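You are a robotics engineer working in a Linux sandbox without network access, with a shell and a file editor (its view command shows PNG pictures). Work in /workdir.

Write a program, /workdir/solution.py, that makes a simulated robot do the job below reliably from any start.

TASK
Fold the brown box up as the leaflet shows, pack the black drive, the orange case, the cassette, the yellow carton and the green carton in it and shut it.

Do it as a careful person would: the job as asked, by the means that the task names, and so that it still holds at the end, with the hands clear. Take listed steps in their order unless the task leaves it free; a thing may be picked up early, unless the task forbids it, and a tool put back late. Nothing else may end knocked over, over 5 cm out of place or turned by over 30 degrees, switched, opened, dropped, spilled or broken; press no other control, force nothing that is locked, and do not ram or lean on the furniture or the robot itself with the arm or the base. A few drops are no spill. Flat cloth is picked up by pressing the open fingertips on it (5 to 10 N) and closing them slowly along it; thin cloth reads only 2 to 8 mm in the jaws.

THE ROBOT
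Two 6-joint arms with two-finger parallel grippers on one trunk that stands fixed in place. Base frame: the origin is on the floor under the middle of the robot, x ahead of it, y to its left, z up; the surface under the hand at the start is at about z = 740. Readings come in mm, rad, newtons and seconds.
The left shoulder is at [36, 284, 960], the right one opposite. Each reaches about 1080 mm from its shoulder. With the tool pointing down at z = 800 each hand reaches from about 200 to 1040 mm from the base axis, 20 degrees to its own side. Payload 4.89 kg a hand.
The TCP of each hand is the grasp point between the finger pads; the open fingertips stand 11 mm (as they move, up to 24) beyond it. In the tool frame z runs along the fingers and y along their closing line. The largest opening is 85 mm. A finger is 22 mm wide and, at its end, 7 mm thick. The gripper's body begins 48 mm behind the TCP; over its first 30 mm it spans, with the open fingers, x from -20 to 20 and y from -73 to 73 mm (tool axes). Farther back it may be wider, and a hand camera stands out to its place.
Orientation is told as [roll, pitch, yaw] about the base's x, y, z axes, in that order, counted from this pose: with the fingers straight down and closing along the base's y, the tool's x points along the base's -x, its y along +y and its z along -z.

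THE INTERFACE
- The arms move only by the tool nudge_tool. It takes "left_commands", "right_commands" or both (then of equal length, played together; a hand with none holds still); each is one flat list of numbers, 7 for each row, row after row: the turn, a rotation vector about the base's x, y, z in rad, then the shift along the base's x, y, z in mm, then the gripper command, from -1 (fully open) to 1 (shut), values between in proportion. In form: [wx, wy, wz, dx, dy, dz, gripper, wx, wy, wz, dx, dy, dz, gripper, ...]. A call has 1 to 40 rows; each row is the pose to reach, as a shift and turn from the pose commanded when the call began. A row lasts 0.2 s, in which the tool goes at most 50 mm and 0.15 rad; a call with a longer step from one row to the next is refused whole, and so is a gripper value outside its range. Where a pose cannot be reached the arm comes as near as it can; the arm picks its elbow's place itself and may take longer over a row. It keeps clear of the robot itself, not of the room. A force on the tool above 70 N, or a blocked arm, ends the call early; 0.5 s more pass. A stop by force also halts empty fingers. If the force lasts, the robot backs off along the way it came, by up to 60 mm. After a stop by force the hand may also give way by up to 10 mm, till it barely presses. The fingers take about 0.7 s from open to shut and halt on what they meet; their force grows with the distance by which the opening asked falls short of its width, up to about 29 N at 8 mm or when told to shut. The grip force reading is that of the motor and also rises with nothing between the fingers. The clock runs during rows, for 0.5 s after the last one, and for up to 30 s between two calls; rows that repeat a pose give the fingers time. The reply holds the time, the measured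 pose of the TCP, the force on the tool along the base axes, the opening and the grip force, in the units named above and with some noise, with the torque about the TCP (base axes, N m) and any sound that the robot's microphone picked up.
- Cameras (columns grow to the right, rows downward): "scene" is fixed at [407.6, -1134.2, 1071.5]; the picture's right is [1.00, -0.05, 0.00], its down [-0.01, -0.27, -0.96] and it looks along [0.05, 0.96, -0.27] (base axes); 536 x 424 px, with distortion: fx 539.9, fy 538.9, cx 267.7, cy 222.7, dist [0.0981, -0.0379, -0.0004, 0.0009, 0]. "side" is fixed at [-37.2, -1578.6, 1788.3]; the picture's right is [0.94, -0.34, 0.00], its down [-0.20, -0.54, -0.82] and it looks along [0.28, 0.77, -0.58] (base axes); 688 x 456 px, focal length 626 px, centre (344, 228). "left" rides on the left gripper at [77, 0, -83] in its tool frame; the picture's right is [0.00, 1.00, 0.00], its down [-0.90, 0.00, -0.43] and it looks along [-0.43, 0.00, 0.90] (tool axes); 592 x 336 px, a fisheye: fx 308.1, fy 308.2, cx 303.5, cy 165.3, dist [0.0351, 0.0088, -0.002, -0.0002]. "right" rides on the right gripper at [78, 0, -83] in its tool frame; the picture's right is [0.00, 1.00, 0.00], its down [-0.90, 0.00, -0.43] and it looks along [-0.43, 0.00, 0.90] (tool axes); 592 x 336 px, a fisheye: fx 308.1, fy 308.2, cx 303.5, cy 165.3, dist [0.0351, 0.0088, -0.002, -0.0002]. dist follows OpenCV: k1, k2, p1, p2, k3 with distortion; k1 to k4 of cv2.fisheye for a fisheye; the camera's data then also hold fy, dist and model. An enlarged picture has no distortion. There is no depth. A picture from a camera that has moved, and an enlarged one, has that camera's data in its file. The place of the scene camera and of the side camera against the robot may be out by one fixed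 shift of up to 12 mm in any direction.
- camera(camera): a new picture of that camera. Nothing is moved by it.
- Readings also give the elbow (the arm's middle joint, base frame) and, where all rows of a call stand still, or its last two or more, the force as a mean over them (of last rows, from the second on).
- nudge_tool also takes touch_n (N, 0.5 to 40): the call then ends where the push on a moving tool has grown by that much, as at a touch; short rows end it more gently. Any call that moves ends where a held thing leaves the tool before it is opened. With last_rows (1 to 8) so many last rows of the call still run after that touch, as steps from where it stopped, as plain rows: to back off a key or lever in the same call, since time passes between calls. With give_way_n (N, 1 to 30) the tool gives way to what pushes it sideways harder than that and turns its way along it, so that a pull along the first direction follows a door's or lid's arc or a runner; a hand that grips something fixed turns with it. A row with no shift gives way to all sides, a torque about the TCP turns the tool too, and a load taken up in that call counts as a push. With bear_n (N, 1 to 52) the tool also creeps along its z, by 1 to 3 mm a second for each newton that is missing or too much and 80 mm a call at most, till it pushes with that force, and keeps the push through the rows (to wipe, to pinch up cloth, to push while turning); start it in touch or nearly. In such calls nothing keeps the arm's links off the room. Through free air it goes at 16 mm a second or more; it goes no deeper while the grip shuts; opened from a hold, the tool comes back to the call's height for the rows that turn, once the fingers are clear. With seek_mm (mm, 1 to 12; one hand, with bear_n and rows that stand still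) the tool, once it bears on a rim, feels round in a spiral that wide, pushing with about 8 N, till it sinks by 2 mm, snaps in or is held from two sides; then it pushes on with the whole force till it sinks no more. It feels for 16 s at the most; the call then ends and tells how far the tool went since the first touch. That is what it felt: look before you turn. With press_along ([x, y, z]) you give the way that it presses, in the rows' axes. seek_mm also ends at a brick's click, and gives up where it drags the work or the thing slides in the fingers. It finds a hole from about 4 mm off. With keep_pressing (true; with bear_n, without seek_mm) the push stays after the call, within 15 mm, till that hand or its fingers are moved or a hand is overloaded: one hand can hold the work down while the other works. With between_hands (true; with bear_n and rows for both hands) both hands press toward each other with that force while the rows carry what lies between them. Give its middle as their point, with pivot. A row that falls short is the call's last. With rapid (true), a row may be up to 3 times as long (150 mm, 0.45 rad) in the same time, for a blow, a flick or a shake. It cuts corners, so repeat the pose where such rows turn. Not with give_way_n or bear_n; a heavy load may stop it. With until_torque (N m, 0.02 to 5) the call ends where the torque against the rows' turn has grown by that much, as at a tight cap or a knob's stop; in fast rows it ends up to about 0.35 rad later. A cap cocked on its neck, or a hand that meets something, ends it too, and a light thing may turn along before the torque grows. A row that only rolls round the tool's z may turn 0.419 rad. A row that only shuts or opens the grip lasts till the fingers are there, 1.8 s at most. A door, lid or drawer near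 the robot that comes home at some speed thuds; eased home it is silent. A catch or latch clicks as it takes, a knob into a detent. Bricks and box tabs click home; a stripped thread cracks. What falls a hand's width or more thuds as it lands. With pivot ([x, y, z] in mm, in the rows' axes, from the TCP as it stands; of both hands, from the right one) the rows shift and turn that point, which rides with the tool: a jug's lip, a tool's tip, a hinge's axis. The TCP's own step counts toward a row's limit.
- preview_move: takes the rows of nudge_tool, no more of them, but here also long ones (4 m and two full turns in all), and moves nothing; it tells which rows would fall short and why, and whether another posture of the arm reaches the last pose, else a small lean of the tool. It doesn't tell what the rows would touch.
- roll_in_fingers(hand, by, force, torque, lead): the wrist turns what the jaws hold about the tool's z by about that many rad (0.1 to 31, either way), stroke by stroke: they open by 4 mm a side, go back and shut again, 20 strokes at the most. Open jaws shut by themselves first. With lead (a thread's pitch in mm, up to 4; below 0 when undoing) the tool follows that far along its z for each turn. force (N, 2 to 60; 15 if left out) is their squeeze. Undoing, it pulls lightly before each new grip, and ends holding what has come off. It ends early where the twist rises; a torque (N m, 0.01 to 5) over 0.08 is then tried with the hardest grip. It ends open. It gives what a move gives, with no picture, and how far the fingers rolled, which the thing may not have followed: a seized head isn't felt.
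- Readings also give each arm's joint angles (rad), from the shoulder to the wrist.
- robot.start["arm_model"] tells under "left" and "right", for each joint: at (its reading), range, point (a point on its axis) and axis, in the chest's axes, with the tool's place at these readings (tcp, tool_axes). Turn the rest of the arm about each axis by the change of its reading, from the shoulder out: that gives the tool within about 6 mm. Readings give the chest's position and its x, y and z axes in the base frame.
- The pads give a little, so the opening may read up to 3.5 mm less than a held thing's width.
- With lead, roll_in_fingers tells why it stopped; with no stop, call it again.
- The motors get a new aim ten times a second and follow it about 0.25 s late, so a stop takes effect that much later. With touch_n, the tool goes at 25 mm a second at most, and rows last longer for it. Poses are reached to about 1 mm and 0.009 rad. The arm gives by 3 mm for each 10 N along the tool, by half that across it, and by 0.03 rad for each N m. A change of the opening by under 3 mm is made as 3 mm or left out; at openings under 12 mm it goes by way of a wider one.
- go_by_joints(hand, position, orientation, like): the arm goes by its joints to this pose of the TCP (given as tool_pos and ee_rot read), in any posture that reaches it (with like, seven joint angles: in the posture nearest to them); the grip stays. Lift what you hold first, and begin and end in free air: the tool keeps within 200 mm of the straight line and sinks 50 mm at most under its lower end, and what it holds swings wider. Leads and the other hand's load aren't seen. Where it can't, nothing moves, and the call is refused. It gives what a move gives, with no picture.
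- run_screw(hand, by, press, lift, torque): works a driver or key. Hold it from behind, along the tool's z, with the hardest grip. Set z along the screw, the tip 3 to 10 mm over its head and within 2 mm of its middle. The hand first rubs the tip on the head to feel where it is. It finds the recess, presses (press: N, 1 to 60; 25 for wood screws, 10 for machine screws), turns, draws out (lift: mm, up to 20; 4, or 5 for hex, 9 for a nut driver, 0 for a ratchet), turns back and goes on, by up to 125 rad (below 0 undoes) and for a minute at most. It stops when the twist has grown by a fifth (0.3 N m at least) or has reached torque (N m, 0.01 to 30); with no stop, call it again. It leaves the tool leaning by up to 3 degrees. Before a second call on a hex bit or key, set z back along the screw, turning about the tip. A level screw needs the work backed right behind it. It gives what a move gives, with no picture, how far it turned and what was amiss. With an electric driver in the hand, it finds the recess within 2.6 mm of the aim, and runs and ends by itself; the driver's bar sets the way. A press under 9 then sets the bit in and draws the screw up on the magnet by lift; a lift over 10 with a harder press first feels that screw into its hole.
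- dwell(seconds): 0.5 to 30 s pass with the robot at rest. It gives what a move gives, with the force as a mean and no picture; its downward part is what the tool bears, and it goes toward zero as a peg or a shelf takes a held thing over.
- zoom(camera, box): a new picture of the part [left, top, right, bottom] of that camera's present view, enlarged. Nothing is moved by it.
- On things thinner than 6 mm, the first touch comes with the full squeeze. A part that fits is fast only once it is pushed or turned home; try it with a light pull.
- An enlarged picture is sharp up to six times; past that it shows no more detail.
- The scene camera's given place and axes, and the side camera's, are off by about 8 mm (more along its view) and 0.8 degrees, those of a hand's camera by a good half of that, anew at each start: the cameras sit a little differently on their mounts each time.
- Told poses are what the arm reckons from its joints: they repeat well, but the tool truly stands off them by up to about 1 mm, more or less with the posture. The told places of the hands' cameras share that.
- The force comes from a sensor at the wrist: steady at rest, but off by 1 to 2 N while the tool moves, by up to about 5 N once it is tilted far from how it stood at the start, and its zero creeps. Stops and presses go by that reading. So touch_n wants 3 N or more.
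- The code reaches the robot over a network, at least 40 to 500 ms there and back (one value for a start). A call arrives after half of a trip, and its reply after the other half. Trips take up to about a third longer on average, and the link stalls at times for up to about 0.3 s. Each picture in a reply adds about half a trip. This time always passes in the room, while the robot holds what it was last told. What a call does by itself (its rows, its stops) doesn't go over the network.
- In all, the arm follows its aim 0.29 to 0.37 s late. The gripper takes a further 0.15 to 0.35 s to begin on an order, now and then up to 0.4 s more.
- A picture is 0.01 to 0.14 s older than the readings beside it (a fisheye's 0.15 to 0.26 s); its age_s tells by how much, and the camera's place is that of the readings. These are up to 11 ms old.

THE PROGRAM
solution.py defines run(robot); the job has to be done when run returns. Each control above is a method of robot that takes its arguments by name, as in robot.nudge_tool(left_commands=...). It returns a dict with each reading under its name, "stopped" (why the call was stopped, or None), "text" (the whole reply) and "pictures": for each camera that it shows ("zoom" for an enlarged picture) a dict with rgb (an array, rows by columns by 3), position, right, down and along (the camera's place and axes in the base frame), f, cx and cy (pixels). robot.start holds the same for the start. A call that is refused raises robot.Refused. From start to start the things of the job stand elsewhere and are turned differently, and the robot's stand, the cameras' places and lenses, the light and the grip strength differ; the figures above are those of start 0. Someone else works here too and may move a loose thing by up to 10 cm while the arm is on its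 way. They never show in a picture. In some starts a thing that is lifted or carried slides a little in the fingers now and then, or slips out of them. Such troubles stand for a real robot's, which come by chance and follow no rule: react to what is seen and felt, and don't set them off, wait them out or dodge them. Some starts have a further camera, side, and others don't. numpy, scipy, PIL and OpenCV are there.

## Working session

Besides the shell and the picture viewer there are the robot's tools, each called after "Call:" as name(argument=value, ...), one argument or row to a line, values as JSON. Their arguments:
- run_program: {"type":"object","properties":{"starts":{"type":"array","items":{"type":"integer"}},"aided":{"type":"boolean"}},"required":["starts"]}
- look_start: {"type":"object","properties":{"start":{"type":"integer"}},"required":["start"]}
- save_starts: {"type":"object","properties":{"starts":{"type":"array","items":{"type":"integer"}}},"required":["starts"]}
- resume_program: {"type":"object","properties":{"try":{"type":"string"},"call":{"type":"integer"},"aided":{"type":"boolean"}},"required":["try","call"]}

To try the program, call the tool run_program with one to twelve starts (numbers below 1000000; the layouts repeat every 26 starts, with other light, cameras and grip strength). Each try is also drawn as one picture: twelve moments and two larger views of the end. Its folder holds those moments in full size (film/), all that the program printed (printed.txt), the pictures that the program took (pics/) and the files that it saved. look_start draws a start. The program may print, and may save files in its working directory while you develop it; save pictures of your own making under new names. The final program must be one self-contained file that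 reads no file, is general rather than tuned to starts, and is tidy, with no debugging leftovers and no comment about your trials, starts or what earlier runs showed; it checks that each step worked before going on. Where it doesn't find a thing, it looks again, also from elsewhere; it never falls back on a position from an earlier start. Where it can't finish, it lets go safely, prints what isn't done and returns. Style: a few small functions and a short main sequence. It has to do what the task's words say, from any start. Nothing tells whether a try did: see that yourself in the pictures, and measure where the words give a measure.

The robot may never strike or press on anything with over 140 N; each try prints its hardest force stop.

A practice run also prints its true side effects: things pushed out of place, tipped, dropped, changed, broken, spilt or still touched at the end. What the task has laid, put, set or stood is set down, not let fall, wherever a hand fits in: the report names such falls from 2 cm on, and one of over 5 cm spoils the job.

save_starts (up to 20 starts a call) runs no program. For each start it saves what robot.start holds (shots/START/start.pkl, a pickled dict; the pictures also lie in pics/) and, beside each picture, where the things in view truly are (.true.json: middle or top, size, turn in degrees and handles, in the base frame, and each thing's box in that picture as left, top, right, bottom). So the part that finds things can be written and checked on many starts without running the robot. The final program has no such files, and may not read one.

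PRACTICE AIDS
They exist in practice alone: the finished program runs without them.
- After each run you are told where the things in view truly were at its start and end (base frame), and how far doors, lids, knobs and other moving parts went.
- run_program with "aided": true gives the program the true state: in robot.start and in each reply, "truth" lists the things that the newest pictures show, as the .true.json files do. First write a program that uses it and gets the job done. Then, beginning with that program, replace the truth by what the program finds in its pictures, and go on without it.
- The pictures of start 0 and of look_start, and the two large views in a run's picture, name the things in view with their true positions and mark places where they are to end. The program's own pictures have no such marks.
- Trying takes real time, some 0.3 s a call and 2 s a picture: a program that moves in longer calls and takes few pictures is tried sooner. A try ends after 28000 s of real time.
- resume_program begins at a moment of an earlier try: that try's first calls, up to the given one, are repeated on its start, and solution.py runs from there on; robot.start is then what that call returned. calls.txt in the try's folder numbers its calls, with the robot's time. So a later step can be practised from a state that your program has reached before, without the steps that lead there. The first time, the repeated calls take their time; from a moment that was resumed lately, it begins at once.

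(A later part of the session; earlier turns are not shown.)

View /workdir/pics/end043.png

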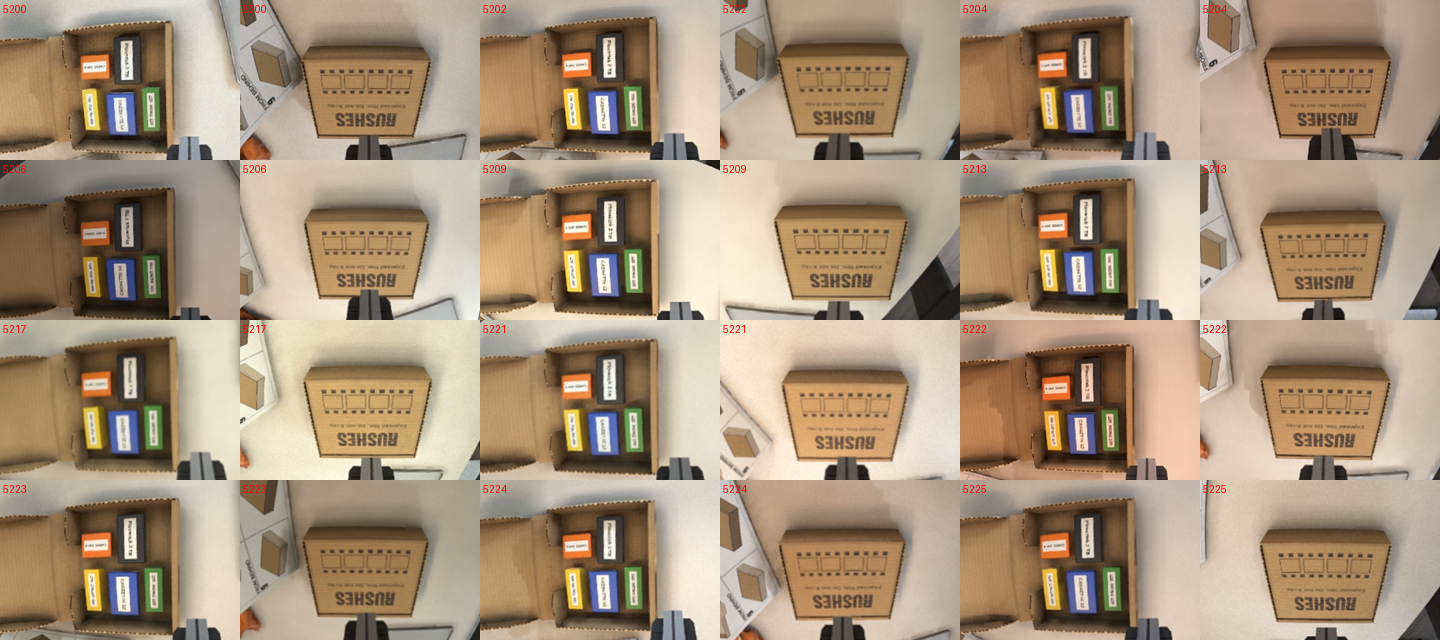

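```bash
cd /workdir && python3 - <<'E'
import glob
from PIL import Image, ImageDraw
cases=[('042_start122',334,346),('043_start5200',281,290),('043_start5200',351,364),('043_start5204',343,356),('043_start5221',229,253),('043_start5225',338,350)]
W=Image.new('RGB',(4*296,6*130))
for i,(r,a,b) in enumerate(cases):
    ps=sorted(glob.glob(f'runs/{r}/pics/*_left.png')); n=[int(p[-12:-9]) for p in ps]
    ia,ib=n.index(a),n.index(b)
    for j,k in enumerate((ia-2,ia,ib-2,ib)):
        im=Image.open(ps[k]).convert('RGB').crop((0,0,592,260)).resize((296,130)); ImageDraw.Draw(im).text((3,3),f'{r[9:]} #{n[k]}',fill='red'); W.paste(im,(296*j,130*i))
W.save('pics/again.png')
E
```

```text
(no output)
```

View /workdir/pics/again.png

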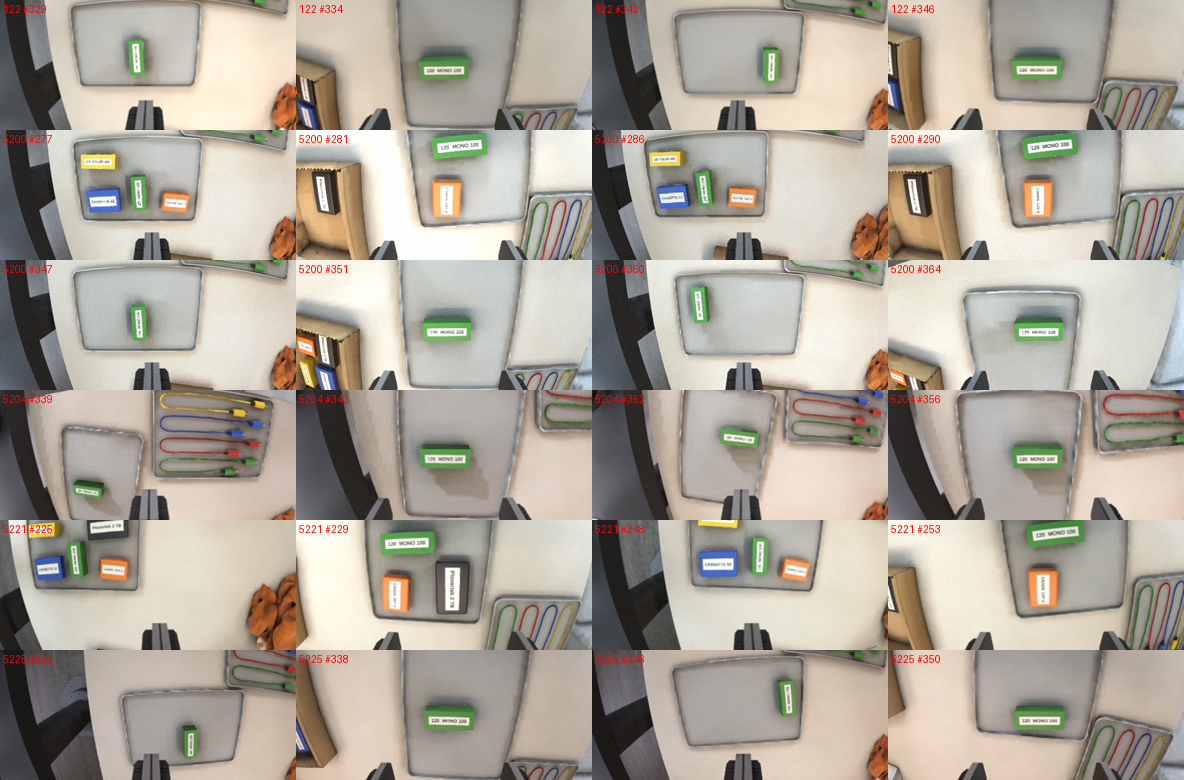

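```bash
cd /workdir && python3 - <<'E'
import glob
from PIL import Image, ImageDraw
ps=[p for p in sorted(glob.glob('runs/043_start5221/pics/*_left.png')) if 272<=int(p[-12:-9])<=340][:16]
W=Image.new('RGB',(4*296,4*130))
for i,p in enumerate(ps):
    im=Image.open(p).convert('RGB').crop((0,0,592,260)).resize((296,130)); ImageDraw.Draw(im).text((3,3),p[-12:-9],fill='red'); W.paste(im,(296*(i%4),130*(i//4)))
W.save('pics/again2.png')
E
```

```text
(no output)
```

View /workdir/pics/again2.png

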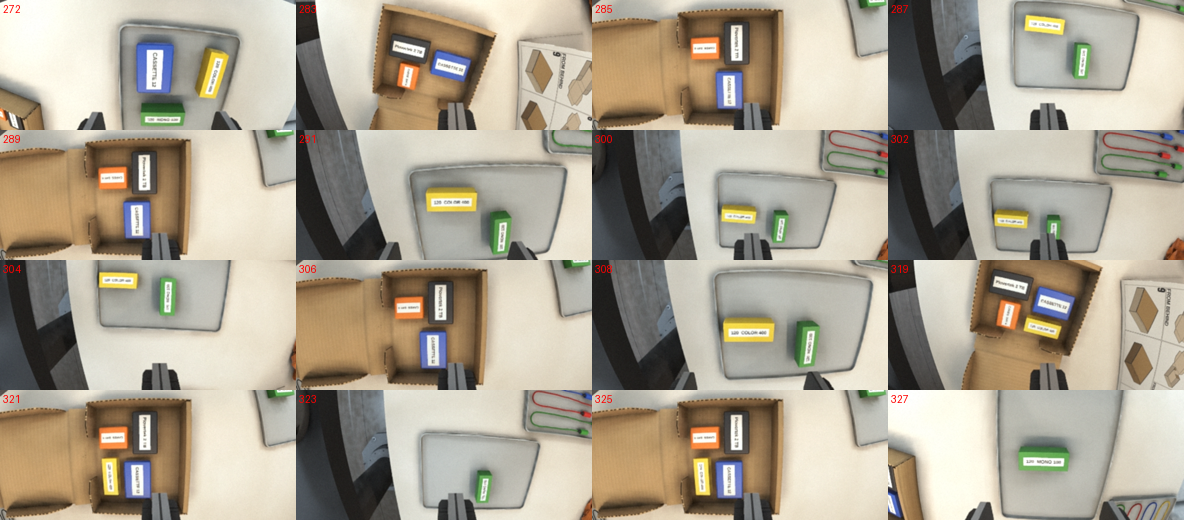

